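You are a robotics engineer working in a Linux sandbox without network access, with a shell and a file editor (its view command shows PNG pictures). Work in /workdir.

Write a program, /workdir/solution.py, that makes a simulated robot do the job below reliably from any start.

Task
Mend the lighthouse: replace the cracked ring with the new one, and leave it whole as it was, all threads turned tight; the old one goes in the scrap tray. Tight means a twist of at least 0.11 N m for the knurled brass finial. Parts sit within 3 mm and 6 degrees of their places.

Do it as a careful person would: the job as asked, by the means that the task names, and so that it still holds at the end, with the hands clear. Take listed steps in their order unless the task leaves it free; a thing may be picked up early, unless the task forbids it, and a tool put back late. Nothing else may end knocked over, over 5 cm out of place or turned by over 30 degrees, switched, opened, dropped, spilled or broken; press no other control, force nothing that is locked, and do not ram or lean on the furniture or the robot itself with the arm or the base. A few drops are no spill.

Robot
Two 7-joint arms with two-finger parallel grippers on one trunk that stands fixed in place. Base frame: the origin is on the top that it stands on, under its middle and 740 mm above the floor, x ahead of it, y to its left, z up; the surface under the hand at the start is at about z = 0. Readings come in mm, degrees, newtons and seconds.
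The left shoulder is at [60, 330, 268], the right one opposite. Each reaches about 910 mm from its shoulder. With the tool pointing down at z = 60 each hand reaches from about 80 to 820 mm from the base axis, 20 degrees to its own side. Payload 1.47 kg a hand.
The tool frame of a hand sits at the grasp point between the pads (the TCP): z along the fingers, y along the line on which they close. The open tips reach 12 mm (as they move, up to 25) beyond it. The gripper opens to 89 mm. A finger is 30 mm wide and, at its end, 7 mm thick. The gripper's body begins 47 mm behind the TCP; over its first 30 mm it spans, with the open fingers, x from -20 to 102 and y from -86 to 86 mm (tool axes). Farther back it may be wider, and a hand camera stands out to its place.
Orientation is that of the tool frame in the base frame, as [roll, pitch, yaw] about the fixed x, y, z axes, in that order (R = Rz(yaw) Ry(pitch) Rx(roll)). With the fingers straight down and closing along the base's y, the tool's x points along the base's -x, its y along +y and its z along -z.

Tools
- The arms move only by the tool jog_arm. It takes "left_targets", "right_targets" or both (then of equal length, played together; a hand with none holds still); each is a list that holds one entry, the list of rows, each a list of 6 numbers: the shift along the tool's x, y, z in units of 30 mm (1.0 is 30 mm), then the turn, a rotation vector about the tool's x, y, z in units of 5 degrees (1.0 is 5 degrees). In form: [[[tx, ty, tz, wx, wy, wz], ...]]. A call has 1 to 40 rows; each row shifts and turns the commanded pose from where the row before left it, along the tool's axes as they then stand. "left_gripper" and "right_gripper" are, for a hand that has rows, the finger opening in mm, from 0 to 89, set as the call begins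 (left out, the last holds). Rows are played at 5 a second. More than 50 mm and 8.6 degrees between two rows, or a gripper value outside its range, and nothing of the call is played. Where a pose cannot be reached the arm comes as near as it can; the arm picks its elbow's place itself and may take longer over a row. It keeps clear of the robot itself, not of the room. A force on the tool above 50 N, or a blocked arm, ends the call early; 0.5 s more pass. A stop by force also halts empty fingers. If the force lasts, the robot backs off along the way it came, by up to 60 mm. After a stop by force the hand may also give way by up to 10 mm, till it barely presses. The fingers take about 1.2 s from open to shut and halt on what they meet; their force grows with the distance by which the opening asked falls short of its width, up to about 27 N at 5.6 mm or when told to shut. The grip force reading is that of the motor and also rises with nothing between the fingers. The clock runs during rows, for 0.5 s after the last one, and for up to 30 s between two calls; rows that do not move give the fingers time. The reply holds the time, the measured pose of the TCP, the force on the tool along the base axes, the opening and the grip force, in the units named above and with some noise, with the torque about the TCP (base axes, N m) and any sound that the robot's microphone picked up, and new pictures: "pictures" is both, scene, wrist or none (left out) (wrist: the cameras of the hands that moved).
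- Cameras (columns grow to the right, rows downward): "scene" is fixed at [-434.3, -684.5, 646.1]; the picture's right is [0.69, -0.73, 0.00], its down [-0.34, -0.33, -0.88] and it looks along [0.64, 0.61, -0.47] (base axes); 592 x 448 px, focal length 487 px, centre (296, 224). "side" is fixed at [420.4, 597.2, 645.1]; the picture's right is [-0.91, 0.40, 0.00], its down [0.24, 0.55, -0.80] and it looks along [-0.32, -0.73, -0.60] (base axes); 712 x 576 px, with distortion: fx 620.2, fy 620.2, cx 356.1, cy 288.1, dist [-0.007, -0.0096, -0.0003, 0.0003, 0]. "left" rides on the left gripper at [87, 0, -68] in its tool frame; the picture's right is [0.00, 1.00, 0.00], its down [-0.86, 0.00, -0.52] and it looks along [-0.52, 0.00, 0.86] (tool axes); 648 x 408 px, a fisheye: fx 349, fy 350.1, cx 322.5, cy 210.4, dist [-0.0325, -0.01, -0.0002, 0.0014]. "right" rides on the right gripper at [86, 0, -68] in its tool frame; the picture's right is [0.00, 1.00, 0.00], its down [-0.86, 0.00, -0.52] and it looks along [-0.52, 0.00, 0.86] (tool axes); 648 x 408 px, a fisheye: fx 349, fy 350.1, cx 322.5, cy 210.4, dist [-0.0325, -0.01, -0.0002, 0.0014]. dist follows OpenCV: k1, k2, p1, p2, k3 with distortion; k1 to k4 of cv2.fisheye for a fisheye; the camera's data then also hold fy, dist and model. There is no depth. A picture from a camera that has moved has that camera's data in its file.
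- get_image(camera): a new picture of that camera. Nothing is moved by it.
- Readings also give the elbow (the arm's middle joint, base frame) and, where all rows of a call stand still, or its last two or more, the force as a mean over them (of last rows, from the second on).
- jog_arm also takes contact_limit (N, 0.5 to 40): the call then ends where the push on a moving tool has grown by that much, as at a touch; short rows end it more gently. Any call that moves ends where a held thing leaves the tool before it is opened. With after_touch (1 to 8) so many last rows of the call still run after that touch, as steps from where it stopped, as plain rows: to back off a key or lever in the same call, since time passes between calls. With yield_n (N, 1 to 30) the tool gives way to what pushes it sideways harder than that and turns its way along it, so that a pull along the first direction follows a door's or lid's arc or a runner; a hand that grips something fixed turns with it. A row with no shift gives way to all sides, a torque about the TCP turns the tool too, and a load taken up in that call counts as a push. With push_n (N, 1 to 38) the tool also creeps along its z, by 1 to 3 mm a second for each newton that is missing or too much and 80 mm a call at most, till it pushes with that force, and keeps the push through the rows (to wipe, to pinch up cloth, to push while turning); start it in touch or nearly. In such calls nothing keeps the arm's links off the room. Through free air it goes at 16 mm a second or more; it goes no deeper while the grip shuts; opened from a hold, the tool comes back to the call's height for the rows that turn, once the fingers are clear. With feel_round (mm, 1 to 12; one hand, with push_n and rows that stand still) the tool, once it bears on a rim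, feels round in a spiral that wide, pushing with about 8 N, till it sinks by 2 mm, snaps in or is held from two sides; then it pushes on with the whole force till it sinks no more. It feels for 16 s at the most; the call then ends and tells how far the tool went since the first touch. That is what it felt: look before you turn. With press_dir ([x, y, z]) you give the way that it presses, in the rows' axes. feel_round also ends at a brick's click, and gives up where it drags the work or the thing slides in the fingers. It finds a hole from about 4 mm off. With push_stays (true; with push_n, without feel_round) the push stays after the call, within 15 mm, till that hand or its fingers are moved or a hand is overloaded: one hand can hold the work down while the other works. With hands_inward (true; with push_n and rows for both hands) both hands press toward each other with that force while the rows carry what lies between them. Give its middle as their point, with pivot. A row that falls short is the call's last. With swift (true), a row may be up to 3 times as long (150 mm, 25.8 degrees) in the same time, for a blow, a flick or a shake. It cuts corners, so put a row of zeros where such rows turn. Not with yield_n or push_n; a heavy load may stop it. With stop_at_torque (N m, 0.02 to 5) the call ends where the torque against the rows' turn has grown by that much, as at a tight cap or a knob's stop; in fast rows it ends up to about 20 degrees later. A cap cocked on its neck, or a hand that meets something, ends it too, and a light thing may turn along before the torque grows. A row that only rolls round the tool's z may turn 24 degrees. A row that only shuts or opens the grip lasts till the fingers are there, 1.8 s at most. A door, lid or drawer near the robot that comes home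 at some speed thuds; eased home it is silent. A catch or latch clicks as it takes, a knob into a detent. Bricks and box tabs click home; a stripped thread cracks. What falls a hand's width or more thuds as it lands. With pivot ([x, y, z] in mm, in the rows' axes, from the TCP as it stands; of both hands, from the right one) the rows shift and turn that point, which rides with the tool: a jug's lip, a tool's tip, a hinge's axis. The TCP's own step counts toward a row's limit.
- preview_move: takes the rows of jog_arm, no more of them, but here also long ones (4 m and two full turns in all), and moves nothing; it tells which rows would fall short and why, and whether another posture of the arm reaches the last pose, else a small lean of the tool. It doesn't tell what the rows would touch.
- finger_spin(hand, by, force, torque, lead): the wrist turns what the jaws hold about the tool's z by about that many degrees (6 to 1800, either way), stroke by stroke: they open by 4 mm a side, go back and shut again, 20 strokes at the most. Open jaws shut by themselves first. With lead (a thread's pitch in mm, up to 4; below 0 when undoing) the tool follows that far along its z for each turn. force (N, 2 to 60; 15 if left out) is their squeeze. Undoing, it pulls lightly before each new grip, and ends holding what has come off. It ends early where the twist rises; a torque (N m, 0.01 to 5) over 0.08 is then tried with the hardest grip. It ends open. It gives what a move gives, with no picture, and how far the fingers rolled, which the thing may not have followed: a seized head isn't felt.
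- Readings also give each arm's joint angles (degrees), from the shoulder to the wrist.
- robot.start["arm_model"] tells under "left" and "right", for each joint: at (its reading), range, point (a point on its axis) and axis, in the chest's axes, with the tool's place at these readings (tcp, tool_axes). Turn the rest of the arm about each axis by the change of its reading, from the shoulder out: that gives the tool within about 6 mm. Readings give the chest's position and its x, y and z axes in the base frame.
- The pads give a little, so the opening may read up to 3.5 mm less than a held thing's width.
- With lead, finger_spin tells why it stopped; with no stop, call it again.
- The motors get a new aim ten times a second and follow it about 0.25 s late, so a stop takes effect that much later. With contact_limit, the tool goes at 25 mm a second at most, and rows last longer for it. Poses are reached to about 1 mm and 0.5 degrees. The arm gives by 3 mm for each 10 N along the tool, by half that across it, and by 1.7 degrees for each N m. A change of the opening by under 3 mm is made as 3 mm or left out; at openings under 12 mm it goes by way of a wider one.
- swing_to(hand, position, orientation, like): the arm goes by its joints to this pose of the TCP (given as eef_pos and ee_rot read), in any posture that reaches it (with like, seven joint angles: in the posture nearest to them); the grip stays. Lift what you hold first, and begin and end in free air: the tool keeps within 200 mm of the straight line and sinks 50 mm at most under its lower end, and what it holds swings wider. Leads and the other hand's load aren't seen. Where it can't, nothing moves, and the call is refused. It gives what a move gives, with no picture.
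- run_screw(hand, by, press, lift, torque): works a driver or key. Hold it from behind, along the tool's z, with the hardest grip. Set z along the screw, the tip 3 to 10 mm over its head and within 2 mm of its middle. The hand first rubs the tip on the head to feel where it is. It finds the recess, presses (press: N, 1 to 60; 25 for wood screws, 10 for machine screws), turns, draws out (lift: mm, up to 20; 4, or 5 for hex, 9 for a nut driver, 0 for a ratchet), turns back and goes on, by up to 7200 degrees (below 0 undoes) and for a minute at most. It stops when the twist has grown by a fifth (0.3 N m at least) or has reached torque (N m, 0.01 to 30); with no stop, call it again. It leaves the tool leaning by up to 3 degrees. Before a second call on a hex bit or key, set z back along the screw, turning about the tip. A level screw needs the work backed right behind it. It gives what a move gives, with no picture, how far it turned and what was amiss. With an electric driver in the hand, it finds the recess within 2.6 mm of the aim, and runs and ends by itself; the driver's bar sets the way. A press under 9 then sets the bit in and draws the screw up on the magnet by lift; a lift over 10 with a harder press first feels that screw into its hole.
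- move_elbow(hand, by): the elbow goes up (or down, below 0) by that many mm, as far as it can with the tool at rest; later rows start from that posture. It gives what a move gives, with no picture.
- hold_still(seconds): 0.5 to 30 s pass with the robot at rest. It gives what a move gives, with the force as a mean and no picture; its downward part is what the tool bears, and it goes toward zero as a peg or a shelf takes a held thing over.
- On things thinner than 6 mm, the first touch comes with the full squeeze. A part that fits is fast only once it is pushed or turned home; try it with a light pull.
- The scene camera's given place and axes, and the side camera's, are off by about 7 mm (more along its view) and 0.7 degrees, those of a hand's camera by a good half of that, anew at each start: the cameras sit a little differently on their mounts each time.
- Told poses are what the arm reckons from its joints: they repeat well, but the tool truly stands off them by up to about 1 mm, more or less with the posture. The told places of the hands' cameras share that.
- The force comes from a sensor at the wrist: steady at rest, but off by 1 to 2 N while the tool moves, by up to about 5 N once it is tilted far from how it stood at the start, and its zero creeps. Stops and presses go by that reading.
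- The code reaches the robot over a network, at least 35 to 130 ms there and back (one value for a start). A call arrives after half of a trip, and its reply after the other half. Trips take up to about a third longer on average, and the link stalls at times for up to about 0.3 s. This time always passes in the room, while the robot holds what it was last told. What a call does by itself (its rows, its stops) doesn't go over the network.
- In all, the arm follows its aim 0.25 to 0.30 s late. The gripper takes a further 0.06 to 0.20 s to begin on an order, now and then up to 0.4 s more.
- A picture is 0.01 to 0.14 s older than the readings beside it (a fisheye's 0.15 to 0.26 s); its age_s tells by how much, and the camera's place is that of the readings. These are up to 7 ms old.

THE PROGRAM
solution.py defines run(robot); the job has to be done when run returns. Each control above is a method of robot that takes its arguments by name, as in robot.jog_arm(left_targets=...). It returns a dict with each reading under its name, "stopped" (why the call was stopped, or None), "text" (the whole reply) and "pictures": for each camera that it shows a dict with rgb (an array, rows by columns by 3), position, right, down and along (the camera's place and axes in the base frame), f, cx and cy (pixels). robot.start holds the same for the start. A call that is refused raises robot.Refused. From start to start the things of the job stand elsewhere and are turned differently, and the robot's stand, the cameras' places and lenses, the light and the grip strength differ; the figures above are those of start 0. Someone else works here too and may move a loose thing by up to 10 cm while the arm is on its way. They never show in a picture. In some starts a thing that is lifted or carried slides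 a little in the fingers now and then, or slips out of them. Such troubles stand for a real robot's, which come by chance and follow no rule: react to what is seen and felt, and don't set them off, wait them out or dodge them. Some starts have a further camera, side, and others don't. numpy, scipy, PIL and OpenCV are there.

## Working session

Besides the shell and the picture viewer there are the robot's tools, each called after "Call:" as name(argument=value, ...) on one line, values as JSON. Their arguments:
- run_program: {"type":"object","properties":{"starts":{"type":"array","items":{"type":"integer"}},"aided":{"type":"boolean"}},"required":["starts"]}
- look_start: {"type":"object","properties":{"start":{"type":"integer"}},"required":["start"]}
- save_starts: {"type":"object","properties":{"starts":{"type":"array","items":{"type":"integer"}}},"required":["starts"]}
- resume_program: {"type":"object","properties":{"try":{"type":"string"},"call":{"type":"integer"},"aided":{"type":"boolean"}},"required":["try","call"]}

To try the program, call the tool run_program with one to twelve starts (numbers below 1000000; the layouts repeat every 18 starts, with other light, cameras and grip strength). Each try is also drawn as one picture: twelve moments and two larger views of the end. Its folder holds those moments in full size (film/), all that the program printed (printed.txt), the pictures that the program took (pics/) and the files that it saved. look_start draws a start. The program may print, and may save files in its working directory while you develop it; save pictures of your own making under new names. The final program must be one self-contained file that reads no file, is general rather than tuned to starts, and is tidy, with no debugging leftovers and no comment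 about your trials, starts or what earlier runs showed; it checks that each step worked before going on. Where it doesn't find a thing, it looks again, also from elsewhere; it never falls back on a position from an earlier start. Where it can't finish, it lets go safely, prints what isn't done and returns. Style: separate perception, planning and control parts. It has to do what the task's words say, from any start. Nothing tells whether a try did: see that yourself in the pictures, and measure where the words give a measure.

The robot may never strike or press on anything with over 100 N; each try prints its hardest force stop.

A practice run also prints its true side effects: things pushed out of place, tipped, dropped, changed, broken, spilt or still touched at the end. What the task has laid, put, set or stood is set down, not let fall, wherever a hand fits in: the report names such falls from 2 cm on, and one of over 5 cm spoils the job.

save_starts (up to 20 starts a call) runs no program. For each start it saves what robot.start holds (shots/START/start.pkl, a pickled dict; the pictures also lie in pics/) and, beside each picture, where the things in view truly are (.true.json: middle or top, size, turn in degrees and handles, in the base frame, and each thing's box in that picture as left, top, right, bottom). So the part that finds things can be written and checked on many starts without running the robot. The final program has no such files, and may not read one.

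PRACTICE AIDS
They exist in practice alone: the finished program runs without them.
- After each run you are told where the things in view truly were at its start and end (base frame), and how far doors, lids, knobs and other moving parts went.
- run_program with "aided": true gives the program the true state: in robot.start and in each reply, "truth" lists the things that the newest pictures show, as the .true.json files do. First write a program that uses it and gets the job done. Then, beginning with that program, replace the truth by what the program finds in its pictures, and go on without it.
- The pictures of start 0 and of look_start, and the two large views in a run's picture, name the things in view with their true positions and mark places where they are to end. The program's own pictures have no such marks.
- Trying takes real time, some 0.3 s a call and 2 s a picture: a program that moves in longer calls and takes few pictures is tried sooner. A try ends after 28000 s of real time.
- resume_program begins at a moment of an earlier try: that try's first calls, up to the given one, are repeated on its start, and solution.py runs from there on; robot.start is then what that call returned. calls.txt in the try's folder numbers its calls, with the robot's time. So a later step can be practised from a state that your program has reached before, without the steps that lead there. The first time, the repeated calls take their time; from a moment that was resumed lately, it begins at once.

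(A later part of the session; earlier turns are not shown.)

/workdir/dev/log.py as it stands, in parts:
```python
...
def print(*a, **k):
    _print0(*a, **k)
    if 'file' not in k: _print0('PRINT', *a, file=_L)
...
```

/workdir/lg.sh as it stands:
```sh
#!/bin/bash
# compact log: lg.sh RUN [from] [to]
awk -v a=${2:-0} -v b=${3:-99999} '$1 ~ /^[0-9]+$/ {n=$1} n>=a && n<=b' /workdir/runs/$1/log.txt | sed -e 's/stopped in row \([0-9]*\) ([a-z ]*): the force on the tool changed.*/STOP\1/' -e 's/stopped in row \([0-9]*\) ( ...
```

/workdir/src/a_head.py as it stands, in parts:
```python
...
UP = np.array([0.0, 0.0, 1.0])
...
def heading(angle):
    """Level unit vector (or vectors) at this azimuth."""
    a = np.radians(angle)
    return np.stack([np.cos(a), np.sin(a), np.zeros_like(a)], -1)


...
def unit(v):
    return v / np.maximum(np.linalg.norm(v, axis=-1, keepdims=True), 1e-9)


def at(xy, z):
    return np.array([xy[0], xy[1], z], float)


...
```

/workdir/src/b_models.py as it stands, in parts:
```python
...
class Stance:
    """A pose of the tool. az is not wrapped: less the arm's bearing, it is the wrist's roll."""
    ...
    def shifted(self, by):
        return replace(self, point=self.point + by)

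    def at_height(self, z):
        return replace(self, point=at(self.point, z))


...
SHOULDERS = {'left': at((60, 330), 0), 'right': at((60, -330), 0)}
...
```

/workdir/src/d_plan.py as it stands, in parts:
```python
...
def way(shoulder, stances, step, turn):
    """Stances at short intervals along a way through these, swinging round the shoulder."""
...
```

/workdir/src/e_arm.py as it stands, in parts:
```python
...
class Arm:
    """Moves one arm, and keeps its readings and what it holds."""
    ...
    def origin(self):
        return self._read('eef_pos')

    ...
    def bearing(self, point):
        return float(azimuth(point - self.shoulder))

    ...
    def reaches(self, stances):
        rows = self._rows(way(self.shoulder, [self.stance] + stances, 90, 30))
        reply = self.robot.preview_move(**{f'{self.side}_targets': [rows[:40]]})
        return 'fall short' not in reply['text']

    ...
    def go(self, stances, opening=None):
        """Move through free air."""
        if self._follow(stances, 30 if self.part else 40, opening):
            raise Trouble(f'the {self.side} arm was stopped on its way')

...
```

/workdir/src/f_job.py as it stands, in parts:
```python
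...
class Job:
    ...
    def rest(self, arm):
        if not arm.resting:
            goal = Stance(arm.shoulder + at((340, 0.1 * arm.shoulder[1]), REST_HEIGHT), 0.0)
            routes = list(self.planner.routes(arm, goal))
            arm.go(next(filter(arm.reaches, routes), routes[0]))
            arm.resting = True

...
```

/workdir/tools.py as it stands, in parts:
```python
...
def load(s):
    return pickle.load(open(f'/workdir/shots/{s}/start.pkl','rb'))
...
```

View /workdir/v/a.png

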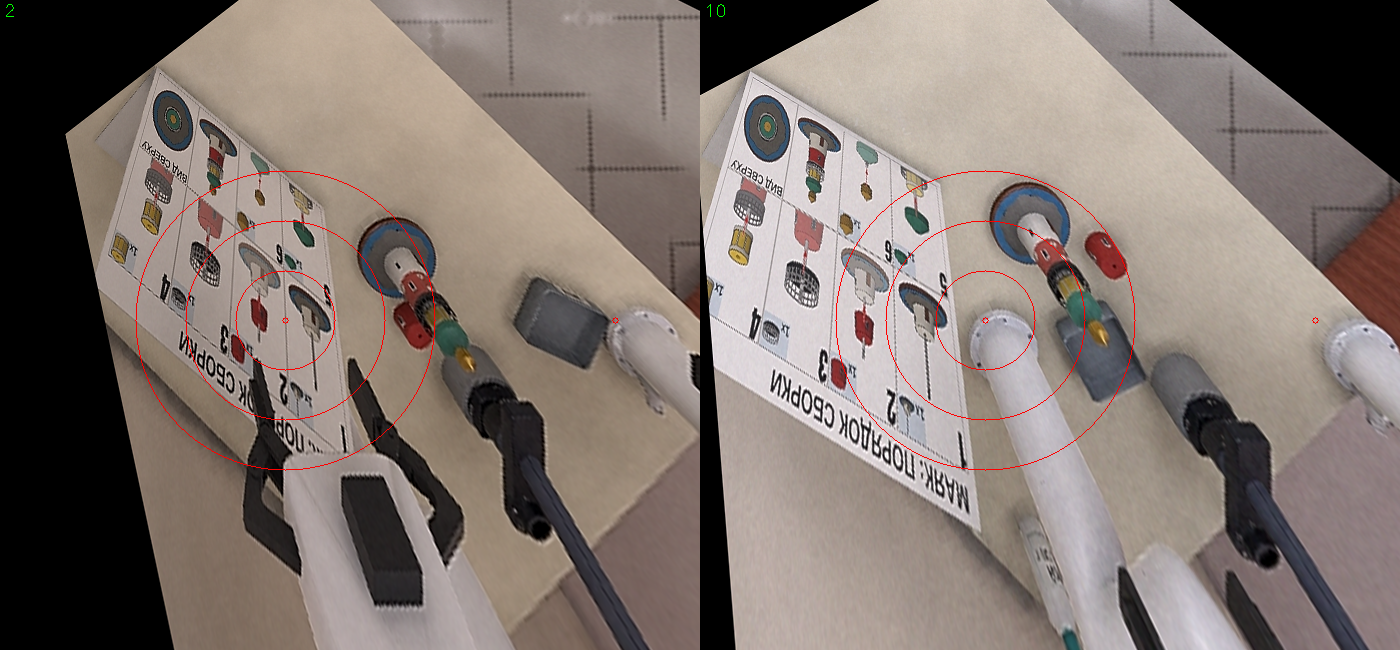

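```bash
cd /workdir && cat > dev/k1.py <<'E'
exec(open('/workdir/dev/q.py').read()); exec(open('/workdir/src/d_plan.py').read())
import json
class Chain:
    def __init__(self, start, side):
        model, chest = start['arm_model'][side], np.array(start['chest position'])
        self.zero, self.range = np.array(model['at']), np.array(model['range'])
        self.points, self.axes = chest + model['point'], unit(np.array(model['axis']))
        self.tcp, self.tool = chest + model['tcp'], np.array(model['tool_axes']).T
    def pose(self, joints):
        turns = Rotation.from_rotvec(self.axes * (joints - self.zero)[:, None], degrees=True).as_matrix()
        turn, shift, points, axes = np.eye(3), np.zeros(3), [], []
        for own, point, axis in zip(turns, self.points, self.axes):
            points.append(turn @ point + shift); axes.append(turn @ axis)
            turn = turn @ own
            shift = points[-1] - turn @ point
        return np.array(points), np.array(axes), turn @ self.tcp + shift, turn @ self.tool
    def follow(self, joints, stances, W=np.ones(7)):
        out=[]
        for stance in stances:
            for _ in range(2):
                points, axes, tcp, frame = self.pose(joints)
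                jac = np.vstack([np.cross(axes, tcp - points).T / 1000, axes.T])*W
                miss = np.r_[(stance.point - tcp) / 1000, Rotation.from_matrix(stance.frame @ frame.T).as_rotvec()]
                joints = joints + W*np.degrees(jac.T @ np.linalg.solve(jac @ jac.T + 1e-5 * np.eye(6), miss))
                joints=np.clip(joints,*self.range.T)
            out.append(points[3])
        return joints,np.array(out)
st=load(6); ch=Chain(st,'right'); D=json.load(open('/workdir/runs/024_start6/elbow.json')); S=SHOULDERS['right']
def stn(tag):
    if tag=='home': tag=(0,340,345,0)
    t,r,z,roll=tag; return Stance(S+at((r,0),z),roll,t)
print(ch.pose(np.array(D[5]['j']))[2],D[5]['p'],ch.pose(np.array(D[5]['j']))[0][3],D[5]['e'])
errs=[];t0=time.time()
for a,b in zip(D,D[1:]):
    j,e=ch.follow(np.array(a['j']),way(S,[stn(a['tag']),stn(b['tag'])],40,7.5))
    err=np.linalg.norm(ch.pose(j)[0][3]-b['e']); errs.append(err)
    if err>20: print(a['tag'],b['tag'],j.round(),np.round(b['j']),round(err))
print(np.percentile(errs,[50,75,90,100]),time.time()-t0)
E
python3 dev/k1.py
```

```text
[ 509.81 -329.1   344.74] [509.7, -329.3, 345.3] [  84.27 -331.9   564.62] [84.1, -331.9, 565.0]
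[0, 200, 200, 0] [0, 200, 50, 0] [  5. -38.  -9. 181.  -9.  36.   6.] [ 18. -40. -31. 181. -31.  39.  19.] 54
[0, 200, 50, 0] [0, 200, 50, -90] [  6. -38. -11. 181. -11.  36.  97.] [ 19. -40. -32. 181. -32.  39. 109.] 53
[0, 200, 50, -90] [0, 200, 50, -135] [ 13. -38. -22. 181. -23.  37. 149.] [ 18. -40. -31. 181. -32.  39. 154.] 24
[-30, 450, 200, 0] [-30, 450, 50, 0] [-12.  10.  14. 156.   6. -17.  -5.] [ 12.  12. -16. 155. -15. -18.  14.] 22
[-30, 340, 50, 0] [-30, 260, 200, 0] [ -6. -81.  10. 181.  14.  49.  -9.] [  70.  -55.  -31.  162.  123.  -58. -106.] 357
[-30, 260, 200, 0] [-30, 260, 50, 0] [ 64. -24. -42. 181.  49. -32. -31.] [ -19.  -20.   39.  171.  147.    4. -125.] 147
[-30, 260, 50, 0] [-30, 260, 50, 45] [  -9.  -23.    3.  177.   77.   25. -122.] [  38.  -26.  -36.  174.  108.   -2. -135.] 94
[-30, 260, 50, 45] [-30, 260, 50, 45] [  36.  -19.  -40.  179.   76.   14. -121.] [  68.  -53.  -74.  166.  107.  -28. -168.] 195
[-30, 260, 50, 0] [-30, 200, 200, 0] [  18.  -55.   -3.  163.  165.  -44. -157.] [  32.  -57.   -7.  164.  154.  -48. -140.] 57
[-30, 200, 200, 0] [-30, 200, 200, 45] [  59.  -75.  -39.  159.  142.  -61. -175.] [  69.  -85.  -39.  161.  134.  -70. -167.] 69
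[  1.54   2.73   4.95 356.58] 0.6431655883789062
```

```bash
cd /workdir
cat > dev/e21.py <<'E'


def run(robot):
    L, R = Arm(robot, 'left'), Arm(robot, 'right')
    def rec(arm, tag):
        r = arm.reply; h = arm.side
        print(tag, r['t'], r[h + '_eef_pos'], r[h + '_joint angles'], np.round(np.array(r[h + '_elbow']) - arm.shoulder), r['stopped'] or '', [l[:150] for l in r['text'].split('\n') if not l.startswith(('left', 'right', 'chest', 't:'))])
    def st(arm, reach, z, roll, tilt, b=0.0): return Stance(arm.shoulder + reach * heading(np.array(float(b))) + z * UP, b + roll, tilt)
    def scan(arm, name, xy, z0, z1, tilt):
        out = ''
        for roll in range(-140, 141, 20):
            az = arm.bearing(at(xy, 0)) + roll
            g = Stance(at(xy, z0), az, tilt)
            r = g.at_height(z1) if z0 > 60 else g.shifted(-105 * g.frame[:, 2])
            ok = arm.reaches([r.at_height(max(225, z1)), r, g])
            out += '+' if ok else '.'
        print(arm.side, name, xy, 'tilt', tilt, 'z', z0, z1, 'bearing', round(arm.bearing(at(xy, 0))), out)
    R.go([st(R, 340, 400, 0, 0, -5)]); rec(R, 'rest')
    L.go([st(L, 340, 400, 0, 0, 5)]); rec(L, 'rest')
    for b in (5, 50):
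        L.go([st(L, 340, 400, 0, 0, b)]); rec(L, f'rest {b}')
        for name, xy in (('LH10', (290, 276)), ('LH2', (219, 134)), ('LH6', (240, 250)), ('LH8', (240, 150))):
            scan(R, name, xy, 106, 200, 0); scan(R, name, xy, 310, 345, 0); scan(R, name, xy, 82, 200, -30)
    for name, xy in (('ring8', (184, 237)), ('ring2', (103, 112)), ('ring1', (136, -13)), ('tray10', (70, 156))):
        for tilt in (0, -30, 20):
            scan(R, name, xy, 35, 0, tilt); scan(L, name, xy, 35, 0, tilt)
    for name, xy in (('LH0', (140, -150)), ('LH1', (190, -100))):
        scan(L, name, xy, 106, 200, 0); scan(L, name, xy, 310, 345, 0); scan(L, name, xy, 82, 200, -30)
    # elbow control
    R.go([st(R, 300, 345, 100, -30), st(R, 450, 345, 100, -30), st(R, 450, 345, 0, 0), st(R, 300, 345, 0, 0)]); rec(R, 'loop')
    R.go([st(R, 300, 345, 100, -30)]); rec(R, 'tilted')
    R.reply = robot.move_elbow(hand='right', by=300); rec(R, 'elbow up')
    R.go([st(R, 450, 345, 100, -30)]); rec(R, 'out')
    R.reply = robot.move_elbow(hand='right', by=300); rec(R, 'elbow up')
    R.go([st(R, 450, 345, 0, 0)]); rec(R, 'straight')
    R.reply = robot.move_elbow(hand='right', by=300); rec(R, 'elbow up')
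    R.go([st(R, 300, 345, 0, 0)]); rec(R, 'in')
    R.reply = robot.move_elbow(hand='right', by=300); rec(R, 'elbow up')
    R.reply = robot.move_elbow(hand='right', by=300); rec(R, 'elbow up')
    R.reply = robot.move_elbow(hand='right', by=-80); rec(R, 'elbow down')
    R.reply = robot.swing_to(hand='right', position=R.origin.tolist(), orientation=R.reply['right_ee_rot'], like=[0, -30, 0, 125, 0, 85, 0]); rec(R, 'swing')
E
cat src/a_head.py src/b_models.py src/c_see.py src/d_plan.py src/e_arm.py dev/e21.py > solution.py
```

```text
(no output)
```

Call:
run_program(starts=[8], aided=true)

```text
start 8: the program ran to its end; ended at 156 s after 826 calls; force stops 0; side effects: none; picture: runs/025_start8/film.png
truly, at the start (base frame, mm): new ring middle [184.0, 237.0, 15.0], turned -43.0 degrees; railed gallery middle [240.0, 150.0, 92.0], turned -90.0 degrees; lighthouse lantern middle [240.0, 150.0, 103.0], turned -90.0 degrees; lighthouse roof middle [240.0, 150.0, 127.0], turned -90.0 degrees; knurled brass finial middle [240.0, 150.0, 148.0], turned -90.0 degrees; cracked ring middle [240.0, 150.0, 67.0], turned -90.0 degrees; mayak scrap top [175.0, 476.0, 4.0], turned -85.0 degrees; leaflet middle [534.0, -88.0, 133.0], turned -98.0 degrees; lighthouse rock middle [240.0, 150.0, 73.0], turned -90.0 degrees; scrap tray middle [175.0, 476.0, 13.0], turned -85.0 degrees
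truly, at the end (base frame, mm): new ring middle [184.0, 237.0, 15.0], turned -43.0 degrees; railed gallery middle [240.0, 150.0, 92.0], turned -90.0 degrees; lighthouse lantern middle [240.0, 150.0, 103.0], turned -90.0 degrees; lighthouse roof middle [240.0, 150.0, 127.0], turned -90.0 degrees; knurled brass finial middle [240.0, 150.0, 148.0], turned -90.0 degrees; cracked ring middle [240.0, 150.0, 67.0], turned -90.0 degrees; mayak scrap top [175.0, 476.0, 4.0], turned -85.0 degrees; leaflet middle [534.0, -88.0, 133.0], turned -98.0 degrees; scrap tray middle [175.0, 476.0, 13.0], turned -85.0 degrees
........++.
left ring2 (103, 112) tilt 20 z 35 0 bearing -79 .+++..+++++++..
right ring1 (136, -13) tilt 0 z 35 0 bearing 77 +++++++++++++++
left ring1 (136, -13) tilt 0 z 35 0 bearing -78 +++++++++++++++
right ring1 (136, -13) tilt -30 z 35 0 bearing 77 .+..+++.+++++++
left ring1 (136, -13) tilt -30 z 35 0 bearing -78 ++++++++++...+.
right ring1 (136, -13) tilt 20 z 35 0 bearing 77 +++++++++++..++
left ring1 (136, -13) tilt 20 z 35 0 bearing -78 +..++++++++++++
right tray10 (70, 156) tilt 0 z 35 0 bearing 89 ...............
left tray10 (70, 156) tilt 0 z 35 0 bearing -87 ++++++++++++++.
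right tray10 (70, 156) tilt -30 z 35 0 bearing 89 ......++++++...
left tray10 (70, 156) tilt -30 z 35 0 bearing -87 ++++.......+++.
right tray10 (70, 156) tilt 20 z 35 0 bearing 89 ++............+
left tray10 (70, 156) tilt 20 z 35 0 bearing -87 ..+++.++++++...
left LH0 (140, -150) tilt 0 z 106 200 bearing -81 ..+....+...++++
left LH0 (140, -150) tilt 0 z 310 345 bearing -81 +++++++++++++++
left LH0 (140, -150) tilt -30 z 82 200 bearing -81 .++++++++......
left LH1 (190, -100) tilt 0 z 106 200 bearing -73 +++++++++++++++
left LH1 (190, -100) tilt 0 z 310 345 bearing -73 +++++++++++++++
left LH1 (190, -100) tilt -30 z 82 200 bearing -73 ++++++++++++..+
loop 135.0 [359.9, -330.3, 344.9] [31.3, -38.2, -21.3, 128.3, -13.0, 87.9, 14.5] [-112.  -90.  529.]  []
tilted 138.9 [360.4, -330.6, 345.0] [66.2, -64.4, -51.8, 125.6, -17.4, 92.3, -70.7] [ -63. -245.  424.]  []
elbow up 140.7 [359.6, -329.9, 345.0] [6.1, -28.5, -21.1, 125.6, 18.1, 92.7, -112.4] [-94. -29. 549.]  []
out 142.6 [510.3, -329.9, 344.8] [9.6, 2.0, -24.9, 98.3, 27.9, 93.4, -117.1] [ 61. -12. 559.]  []
elbow up 143.5 [510.3, -330.1, 345.0] [9.6, 2.0, -24.9, 98.2, 27.9, 93.4, -117.1] [ 61. -12. 559.]  []
straight 147.4 [510.2, -330.6, 345.4] [5.2, -5.5, -4.8, 103.7, -0.8, 81.9, 0.7] [ 24.  -2. 565.]  []
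elbow up 148.3 [510.1, -330.5, 345.4] [5.2, -5.5, -4.8, 103.7, -0.8, 81.8, 0.7] [ 24.  -2. 565.]  []
in 150.2 [360.0, -330.2, 345.0] [4.7, -34.5, -3.4, 128.6, -1.8, 86.1, 1.7] [-122.  -13.  539.]  []
elbow up 151.2 [360.2, -330.4, 345.2] [4.7, -34.5, -3.4, 128.5, -1.8, 86.1, 1.7] [-122.  -13.  539.]  []
elbow up 152.1 [360.2, -330.4, 345.2] [4.7, -34.5, -3.4, 128.5, -1.8, 86.1, 1.7] [-122.  -13.  539.]  []
elbow down 154.0 [360.0, -330.1, 345.0] [72.4, -56.7, -40.7, 125.7, -33.6, 101.1, 39.6] [ -35. -223.  462.]  []
swing 156.3 [360.5, -329.8, 344.6] [-0.1, -34.4, 0.0, 128.6, 0.1, 86.0, -0.5] [-122.    0.  539.]  []
```

```bash
cd /workdir && head -50 runs/025_start8/printed.txt | cut -c1-130
```

```text
rest 6.0 [398.7, -359.0, 401.0] [0.1, -24.8, -3.6, 112.4, -1.6, 92.4, 1.8] [-76.  -3. 556.]  []
rest 11.9 [398.4, 359.0, 401.0] [-7.4, -24.9, 1.8, 112.5, 0.7, 92.3, -0.9] [-75. -11. 556.]  []
rest 5 13.2 [398.3, 360.2, 399.8] [-7.4, -25.0, 1.7, 112.7, 0.7, 92.1, -1.0] [-75. -11. 556.]  []
right LH10 (290, 276) tilt 0 z 106 200 bearing 69 +++++++++++++++
right LH10 (290, 276) tilt 0 z 310 345 bearing 69 ...............
right LH10 (290, 276) tilt -30 z 82 200 bearing 69 ..++++++++++...
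right LH2 (219, 134) tilt 0 z 106 200 bearing 71 +++++++++++++++
right LH2 (219, 134) tilt 0 z 310 345 bearing 71 +++++++++++++++
right LH2 (219, 134) tilt -30 z 82 200 bearing 71 +..++++++++++++
right LH6 (240, 250) tilt 0 z 106 200 bearing 73 +++++++++++++++
right LH6 (240, 250) tilt 0 z 310 345 bearing 73 +++++++++++++++
right LH6 (240, 250) tilt -30 z 82 200 bearing 73 .....++++++++..
right LH8 (240, 150) tilt 0 z 106 200 bearing 69 +++++++++++++++
right LH8 (240, 150) tilt 0 z 310 345 bearing 69 +++++++++++++++
right LH8 (240, 150) tilt -30 z 82 200 bearing 69 ++..+++++++++++
rest 50 40.0 [277.4, 589.5, 398.8] [-26.3, -26.5, -17.0, 112.8, -7.4, 92.9, 8.4] [-84. -24. 553.]  []
right LH10 (290, 276) tilt 0 z 106 200 bearing 69 +++++++++++++++
right LH10 (290, 276) tilt 0 z 310 345 bearing 69 ...............
right LH10 (290, 276) tilt -30 z 82 200 bearing 69 .....++++++++..
right LH2 (219, 134) tilt 0 z 106 200 bearing 71 +++++++++++++++
right LH2 (219, 134) tilt 0 z 310 345 bearing 71 +++++++++++++++
right LH2 (219, 134) tilt -30 z 82 200 bearing 71 ....+++++++++++
right LH6 (240, 250) tilt 0 z 106 200 bearing 73 +++++++++++...+
right LH6 (240, 250) tilt 0 z 310 345 bearing 73 +++++++++++++++
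right LH6 (240, 250) tilt -30 z 82 200 bearing 73 ........++++++.
right LH8 (240, 150) tilt 0 z 106 200 bearing 69 +++++++++++++++
right LH8 (240, 150) tilt 0 z 310 345 bearing 69 +++++++++++++++
right LH8 (240, 150) tilt -30 z 82 200 bearing 69 +...+++++++++++
right ring8 (184, 237) tilt 0 z 35 0 bearing 78 ...............
left ring8 (184, 237) tilt 0 z 35 0 bearing -37 ...............
right ring8 (184, 237) tilt -30 z 35 0 bearing 78 .......+++++++.
left ring8 (184, 237) tilt -30 z 35 0 bearing -37 +++.........+++
right ring8 (184, 237) tilt 20 z 35 0 bearing 78 ++++++.........
left ring8 (184, 237) tilt 20 z 35 0 bearing -37 ...+++++++++...
right ring2 (103, 112) tilt 0 z 35 0 bearing 84 +++..++...++..+
left ring2 (103, 112) tilt 0 z 35 0 bearing -79 +++++++++++++++
right ring2 (103, 112) tilt -30 z 35 0 bearing 84 ......+++++++..
left ring2 (103, 112) tilt -30 z 35 0 bearing -79 +++++.....++..+
right ring2 (103, 112) tilt 20 z 35 0 bearing 84 ++++........++.
left ring2 (103, 112) tilt 20 z 35 0 bearing -79 .+++..+++++++..
right ring1 (136, -13) tilt 0 z 35 0 bearing 77 +++++++++++++++
left ring1 (136, -13) tilt 0 z 35 0 bearing -78 +++++++++++++++
right ring1 (136, -13) tilt -30 z 35 0 bearing 77 .+..+++.+++++++
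left ring1 (136, -13) tilt -30 z 35 0 bearing -78 ++++++++++...+.
right ring1 (136, -13) tilt 20 z 35 0 bearing 77 +++++++++++..++
left ring1 (136, -13) tilt 20 z 35 0 bearing -78 +..++++++++++++
right tray10 (70, 156) tilt 0 z 35 0 bearing 89 ...............
left tray10 (70, 156) tilt 0 z 35 0 bearing -87 ++++++++++++++.
right tray10 (70, 156) tilt -30 z 35 0 bearing 89 ......++++++...
left tray10 (70, 156) tilt -30 z 35 0 bearing -87 ++++.......+++.
```

```bash
cd /workdir
W=200 ./lg.sh 023_start1 | grep -B10 -A26 "has left the fingers"; echo; W=200 ./lg.sh 023_start11 | tail -42 | cut -c1-150
```

```text
127 257.5 r go<trim [189.8,-99.4,106.6] [0.1,60.0] F [0.0,0.0,-0.2] T 0.01 op 73.2 0.1 
128 258.8 r go<trim [189.9,-100.4,105.5] [0.1,60.5] F [0.0,-0.2,-0.1] T 0.02 op 73.2 0.0 
129 260.4 r set_fingers<take [190.0,-100.6,105.6] [0.1,60.5] F [0.2,-0.3,0.2] T 0.01 op 57.6 27.7 
130 261.5 r wait<relieve<come_out<take [190.0,-100.6,105.6] [0.1,60.5] F [0.0,-0.2,0.1] T 0.02 op 57.6 27.4 
131 266.2 r feel<slide [190.5,-100.6,194.2] [0.1,60.5] F [0.0,0.0,-0.5] T 0.01 op 57.6 26.9 
133 269.9 r go<travel [390.1,139.9,127.7] [-0.1,55.1] F [0.1,-0.3,-0.5] T 0.02 op 58.0 27.1 
PIC 18 look<set_down
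   held dark [-0.2  0.1 26. ] 0.3 score 0.82 change [-0.3  0.1  2.5] err [-0.2  0.   0.1] tilt 0 yaw -93.0
136 272.5 r go<trim [389.9,141.1,131.4] [0.2,55.1] F [0.1,-0.1,-0.3] T 0.01 op 58.0 27.8 
137 274.4 r feel<go_in [390.5,140.5,97.1] [0.4,54.5] F [0.1,-0.1,-0.4] T 0.0 op 35.9 1.8 STOP8 the held thing left the tool; the comma heard: thud
PRINT Trying again: the gallery has left the fingers.
138 276.5 r set_fingers<back_off [390.5,140.5,97.0] [0.4,54.5] F [0.3,-0.3,-0.3] T 0.0 op 47.7 0.1 
139 277.7 r go<come_out [390.0,141.0,131.2] [0.4,54.5] F [0.2,-0.2,-0.3] T 0.02 op 47.7 0.1 
141 280.2 r go<travel [460.9,139.8,345.5] [-0.2,49.7] F [0.1,-0.5,-0.3] T 0.02 op 88.3 0.1 
PIC 19 look<find
   fit dark [390.7 141.1   0. ] 0.93 moved 9.5 err [ 0.7 -0.9  0. ] tilt 0 yaw -97.0
145 283.8 r go<travel [336.4,113.5,344.7] [0.1,57.7] F [0.3,-0.2,-0.2] T 0.01 op 88.3 0.2 
PIC 20 look<find
   fit dark [389.9 142.2   0. ] 0.97 moved 6.3 err [-0.1  0.2  0. ] tilt 0 yaw -97.0
STEP 5 bring cracked ring tray after call 147
149 288.0 r go<travel [208.7,-70.5,185.5] [0.1,60.5] F [0.1,-0.2,-0.1] T 0.02 op 88.3 0.1 
PIC 21 look<read_windows
   fit blue [ 190.7 -100.6    0. ] 0.80 moved 0.6 err [ 0.7 -0.6  0. ] tilt 0 yaw -90.0
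   windows 0.6286351577422133 0.458 0.104
   windows 0.6286351577422133 0.458 0.104
154 292.8 r go<travel [182.0,-100.9,199.0] [-30.1,0.6] F [-0.3,-0.2,-0.3] T 0.02 op 75.6 0.0 
PIC 22 look<take
   fit blue [ 190.4 -101.     0. ] 0.96 moved 0.5 err [ 0.4 -1.   0. ] tilt 0 yaw -90.0
   onrod red [ 190.3 -100.7   51.7] 0.91 err [ 0.3 -0.7 -0.3] tilt 0 yaw -90.0
157 301.8 r feel<go_in [182.4,-101.1,83.6] [-30.0,0.4] F [-0.2,-0.2,-0.1] T 0.04 op 75.6 0.1 
158 303.1 r go<trim [182.1,-100.1,81.3] [-30.0,-0.1] F [-0.4,-0.2,-0.3] T 0.04 op 75.6 0.0 
159 304.3 r go<trim [181.4,-101.4,81.1] [-30.1,0.7] F [-0.3,0.0,-0.4] T 0.02 op 75.6 0.0 
160 306.1 r set_fingers<take [181.4,-101.3,81.3] [-30.1,0.6] F [-0.2,-0.3,-0.3] T 0.03 op 52.1 27.1 
161 307.2 r wait<relieve<come_out<take [181.4,-101.3,81.3] [-30.1,0.6] F [-0.2,-0.2,-0.4] T 0.04 op 52.1 27.1 
162 310.4 r feel<slide [181.3,-101.1,134.9] [-30.0,0.4] F [-0.5,0.6,-1.4] T 0.04 op 52.1 26.9 STOP13
163 311.5 r wait<relieve<slide<come_out [181.3,-101.1,134.9] [-30.0,0.4] F [-0.5,0.2,-1.2] T 0.04 op 52.1 27.5 
164 319.2 r feel<slide [182.2,-101.9,199.9] [-30.0,0.6] F [-0.3,-0.1,-1.3] T 0.01 op 52.1 27.9 

370 643.6 l roll<stroke<tighten [239.8,-50.1,163.4] [0.3,-154.5] F [-0.8,3.4,4.2] T 0.0 op 22.8 27.7 
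371 647.6 l roll<roll_back<tighten [239.5,-50.9,163.5] [0.1,25.7] F [0.2,-0.7,0.5] T 0.01 op 34.3 0.1 
372 653.0 l roll<stroke<tighten [240.1,-50.0,162.9] [0.4,-154.3] F [0.4,1.8,1.1] T 0.01 op 22.8 27.1 
373 656.6 l roll<roll_back<tighten [239.4,-50.8,164.0] [0.1,25.1] F [0.0,-0.9,0.5] T 0.01 op 34.3 0.0 
374 661.6 l roll<stroke<tighten [239.8,-50.3,163.4] [0.0,-154.7] F [0.5,-1.0,0.4] T 0.0 op 22.8 27.8 
375 665.3 l roll<roll_back<tighten [239.9,-50.8,163.3] [0.1,25.0] F [0.2,-0.9,0.7] T 0.01 op 34.3 0.0 
376 669.9 l roll<stroke<tighten [239.9,-50.3,162.6] [0.1,-155.0] F [0.4,-0.8,0.1] T 0.0 op 22.8 28.2 
377 673.5 l roll<roll_back<tighten [239.5,-50.8,163.2] [-0.1,25.8] F [0.2,-0.9,0.8] T 0.0 op 34.3 0.1 
378 676.0 l roll<stroke<tighten [239.3,-50.2,163.0] [0.0,-21.2] F [-0.6,-0.6,1.0] T 0.0 op 22.8 28.1 STOP5 the torque grew by the amount asked; the
379 678.4 l roll<roll_back<wring [239.7,-50.0,163.8] [0.0,25.5] F [0.1,-0.9,0.7] T 0.02 op 34.3 0.1 
380 686.4 l roll<stroke<wring [239.9,-50.4,163.7] [0.0,-19.3] F [0.2,-1.0,0.9] T 0.01 op 22.8 28.3 
381 688.8 l roll<roll_back<tighten [239.5,-49.9,163.4] [0.1,25.4] F [0.1,-1.0,0.5] T 0.01 op 34.8 0.1 
382 694.2 l roll<stroke<tighten [239.8,-50.4,162.8] [0.3,-155.1] F [3.0,-2.4,0.8] T -0.01 op 22.8 28.1 
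383 697.8 l roll<roll_back<tighten [239.0,-50.0,163.5] [-0.1,25.6] F [0.5,-1.2,0.8] T 0.0 op 34.8 0.0 
384 702.6 l roll<stroke<tighten [239.8,-50.3,163.1] [0.3,-154.5] F [3.4,-2.2,0.6] T 0.03 op 22.8 28.1 
385 706.2 l roll<roll_back<tighten [239.1,-50.0,162.4] [-0.2,25.6] F [0.4,-0.7,0.7] T 0.01 op 34.8 0.1 
386 707.4 l go<trim [240.3,-50.4,163.6] [0.1,25.5] F [0.2,-1.1,0.8] T 0.01 op 34.8 0.0 
387 710.7 l roll<stroke<tighten [240.1,-50.8,163.3] [0.1,-61.0] F [0.5,-0.8,0.5] T -0.06 op 22.8 28.0 STOP7 the torque grew by the amount asked; the
388 713.5 l roll<roll_back<wring [239.8,-50.8,163.1] [0.1,25.2] F [0.2,-0.8,0.5] T 0.01 op 34.8 0.0 
389 715.6 l roll<stroke<wring [239.6,-50.3,162.9] [0.1,24.3] F [0.6,-0.6,0.9] T -0.06 op 22.8 27.7 STOP5 the torque grew by the amount asked; the
390 717.6 l roll<roll_back<wring [239.6,-50.6,164.0] [0.1,25.3] F [0.5,-1.0,0.4] T 0.0 op 34.3 0.1 
391 720.3 l roll<stroke<wring [239.6,-50.5,164.0] [0.1,21.3] F [0.9,-1.3,0.7] T -0.08 op 22.8 27.7 STOP6 the torque grew by the amount asked; the
392 722.3 l roll<roll_back<wring [239.6,-50.5,163.8] [0.1,25.6] F [0.3,-0.9,0.6] T 0.01 op 34.8 0.0 
393 726.1 l roll<stroke<wring [239.6,-50.5,163.6] [0.2,17.4] F [0.4,-1.1,0.6] T -0.05 op 22.8 27.5 STOP9 the torque grew by the amount asked; the
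394 728.1 l roll<roll_back<wring [239.5,-50.4,163.1] [0.2,25.6] F [0.4,-0.8,0.8] T 0.0 op 34.8 0.0 
395 730.3 l roll<stroke<wring [239.6,-50.3,163.0] [0.2,24.4] F [0.9,-1.1,0.6] T -0.1 op 22.8 27.6 STOP5 the torque grew by the amount asked; the
396 732.3 l roll<roll_back<wring [239.6,-50.5,164.2] [0.2,25.4] F [0.0,-0.7,0.5] T 0.0 op 34.8 0.0 
397 735.1 l roll<stroke<wring [240.0,-50.3,164.1] [0.2,15.6] F [0.3,-1.9,0.5] T 0.1 op 22.8 27.8 
398 736.5 l set_fingers<tighten [240.0,-50.3,164.1] [0.2,15.6] F [0.3,-1.2,0.6] T 0.0 op 34.8 0.1 
399 737.8 l go<come_out [239.3,-50.1,197.5] [0.2,15.6] F [0.4,-0.8,0.9] T 0.0 op 34.8 0.0 
PIC 51 look<tighten
   fit blue [239.9 -50.1   0. ] 0.74 moved 0.3 err [-0.1 -0.1  0. ] tilt 0 yaw -90.0
   onrod yellow [239.9 -50.1 137. ] 0.92 err [-0.1 -0.1  0. ] tilt 0 yaw -95.0
PRINT The finial bore a twist of 0.15 N m.
STEP 12 check_scrap after call 401
403 742.6 l go<travel [135.0,123.4,224.7] [0.0,-70.3] F [0.7,-1.0,0.5] T 0.01 op 88.8 0.0 
PIC 52 look<check_scrap
   fit grey [134.  123.4   0. ] 0.90 moved 0.3 err [-0.   0.4  0. ] tilt None yaw -108.0
   fit red [134.1 123.7   4. ] 0.85 moved 0.6 err [0.1 0.7 0. ] tilt 0 yaw -175.0
407 747.7 l go<rest [400.9,363.8,399.0] [0.4,0.1] F [0.4,-1.0,0.6] T 0.01 op 88.8 0.1 
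PRINT The lighthouse is mended.
PRINT calls 407 pics 53 real 911
```

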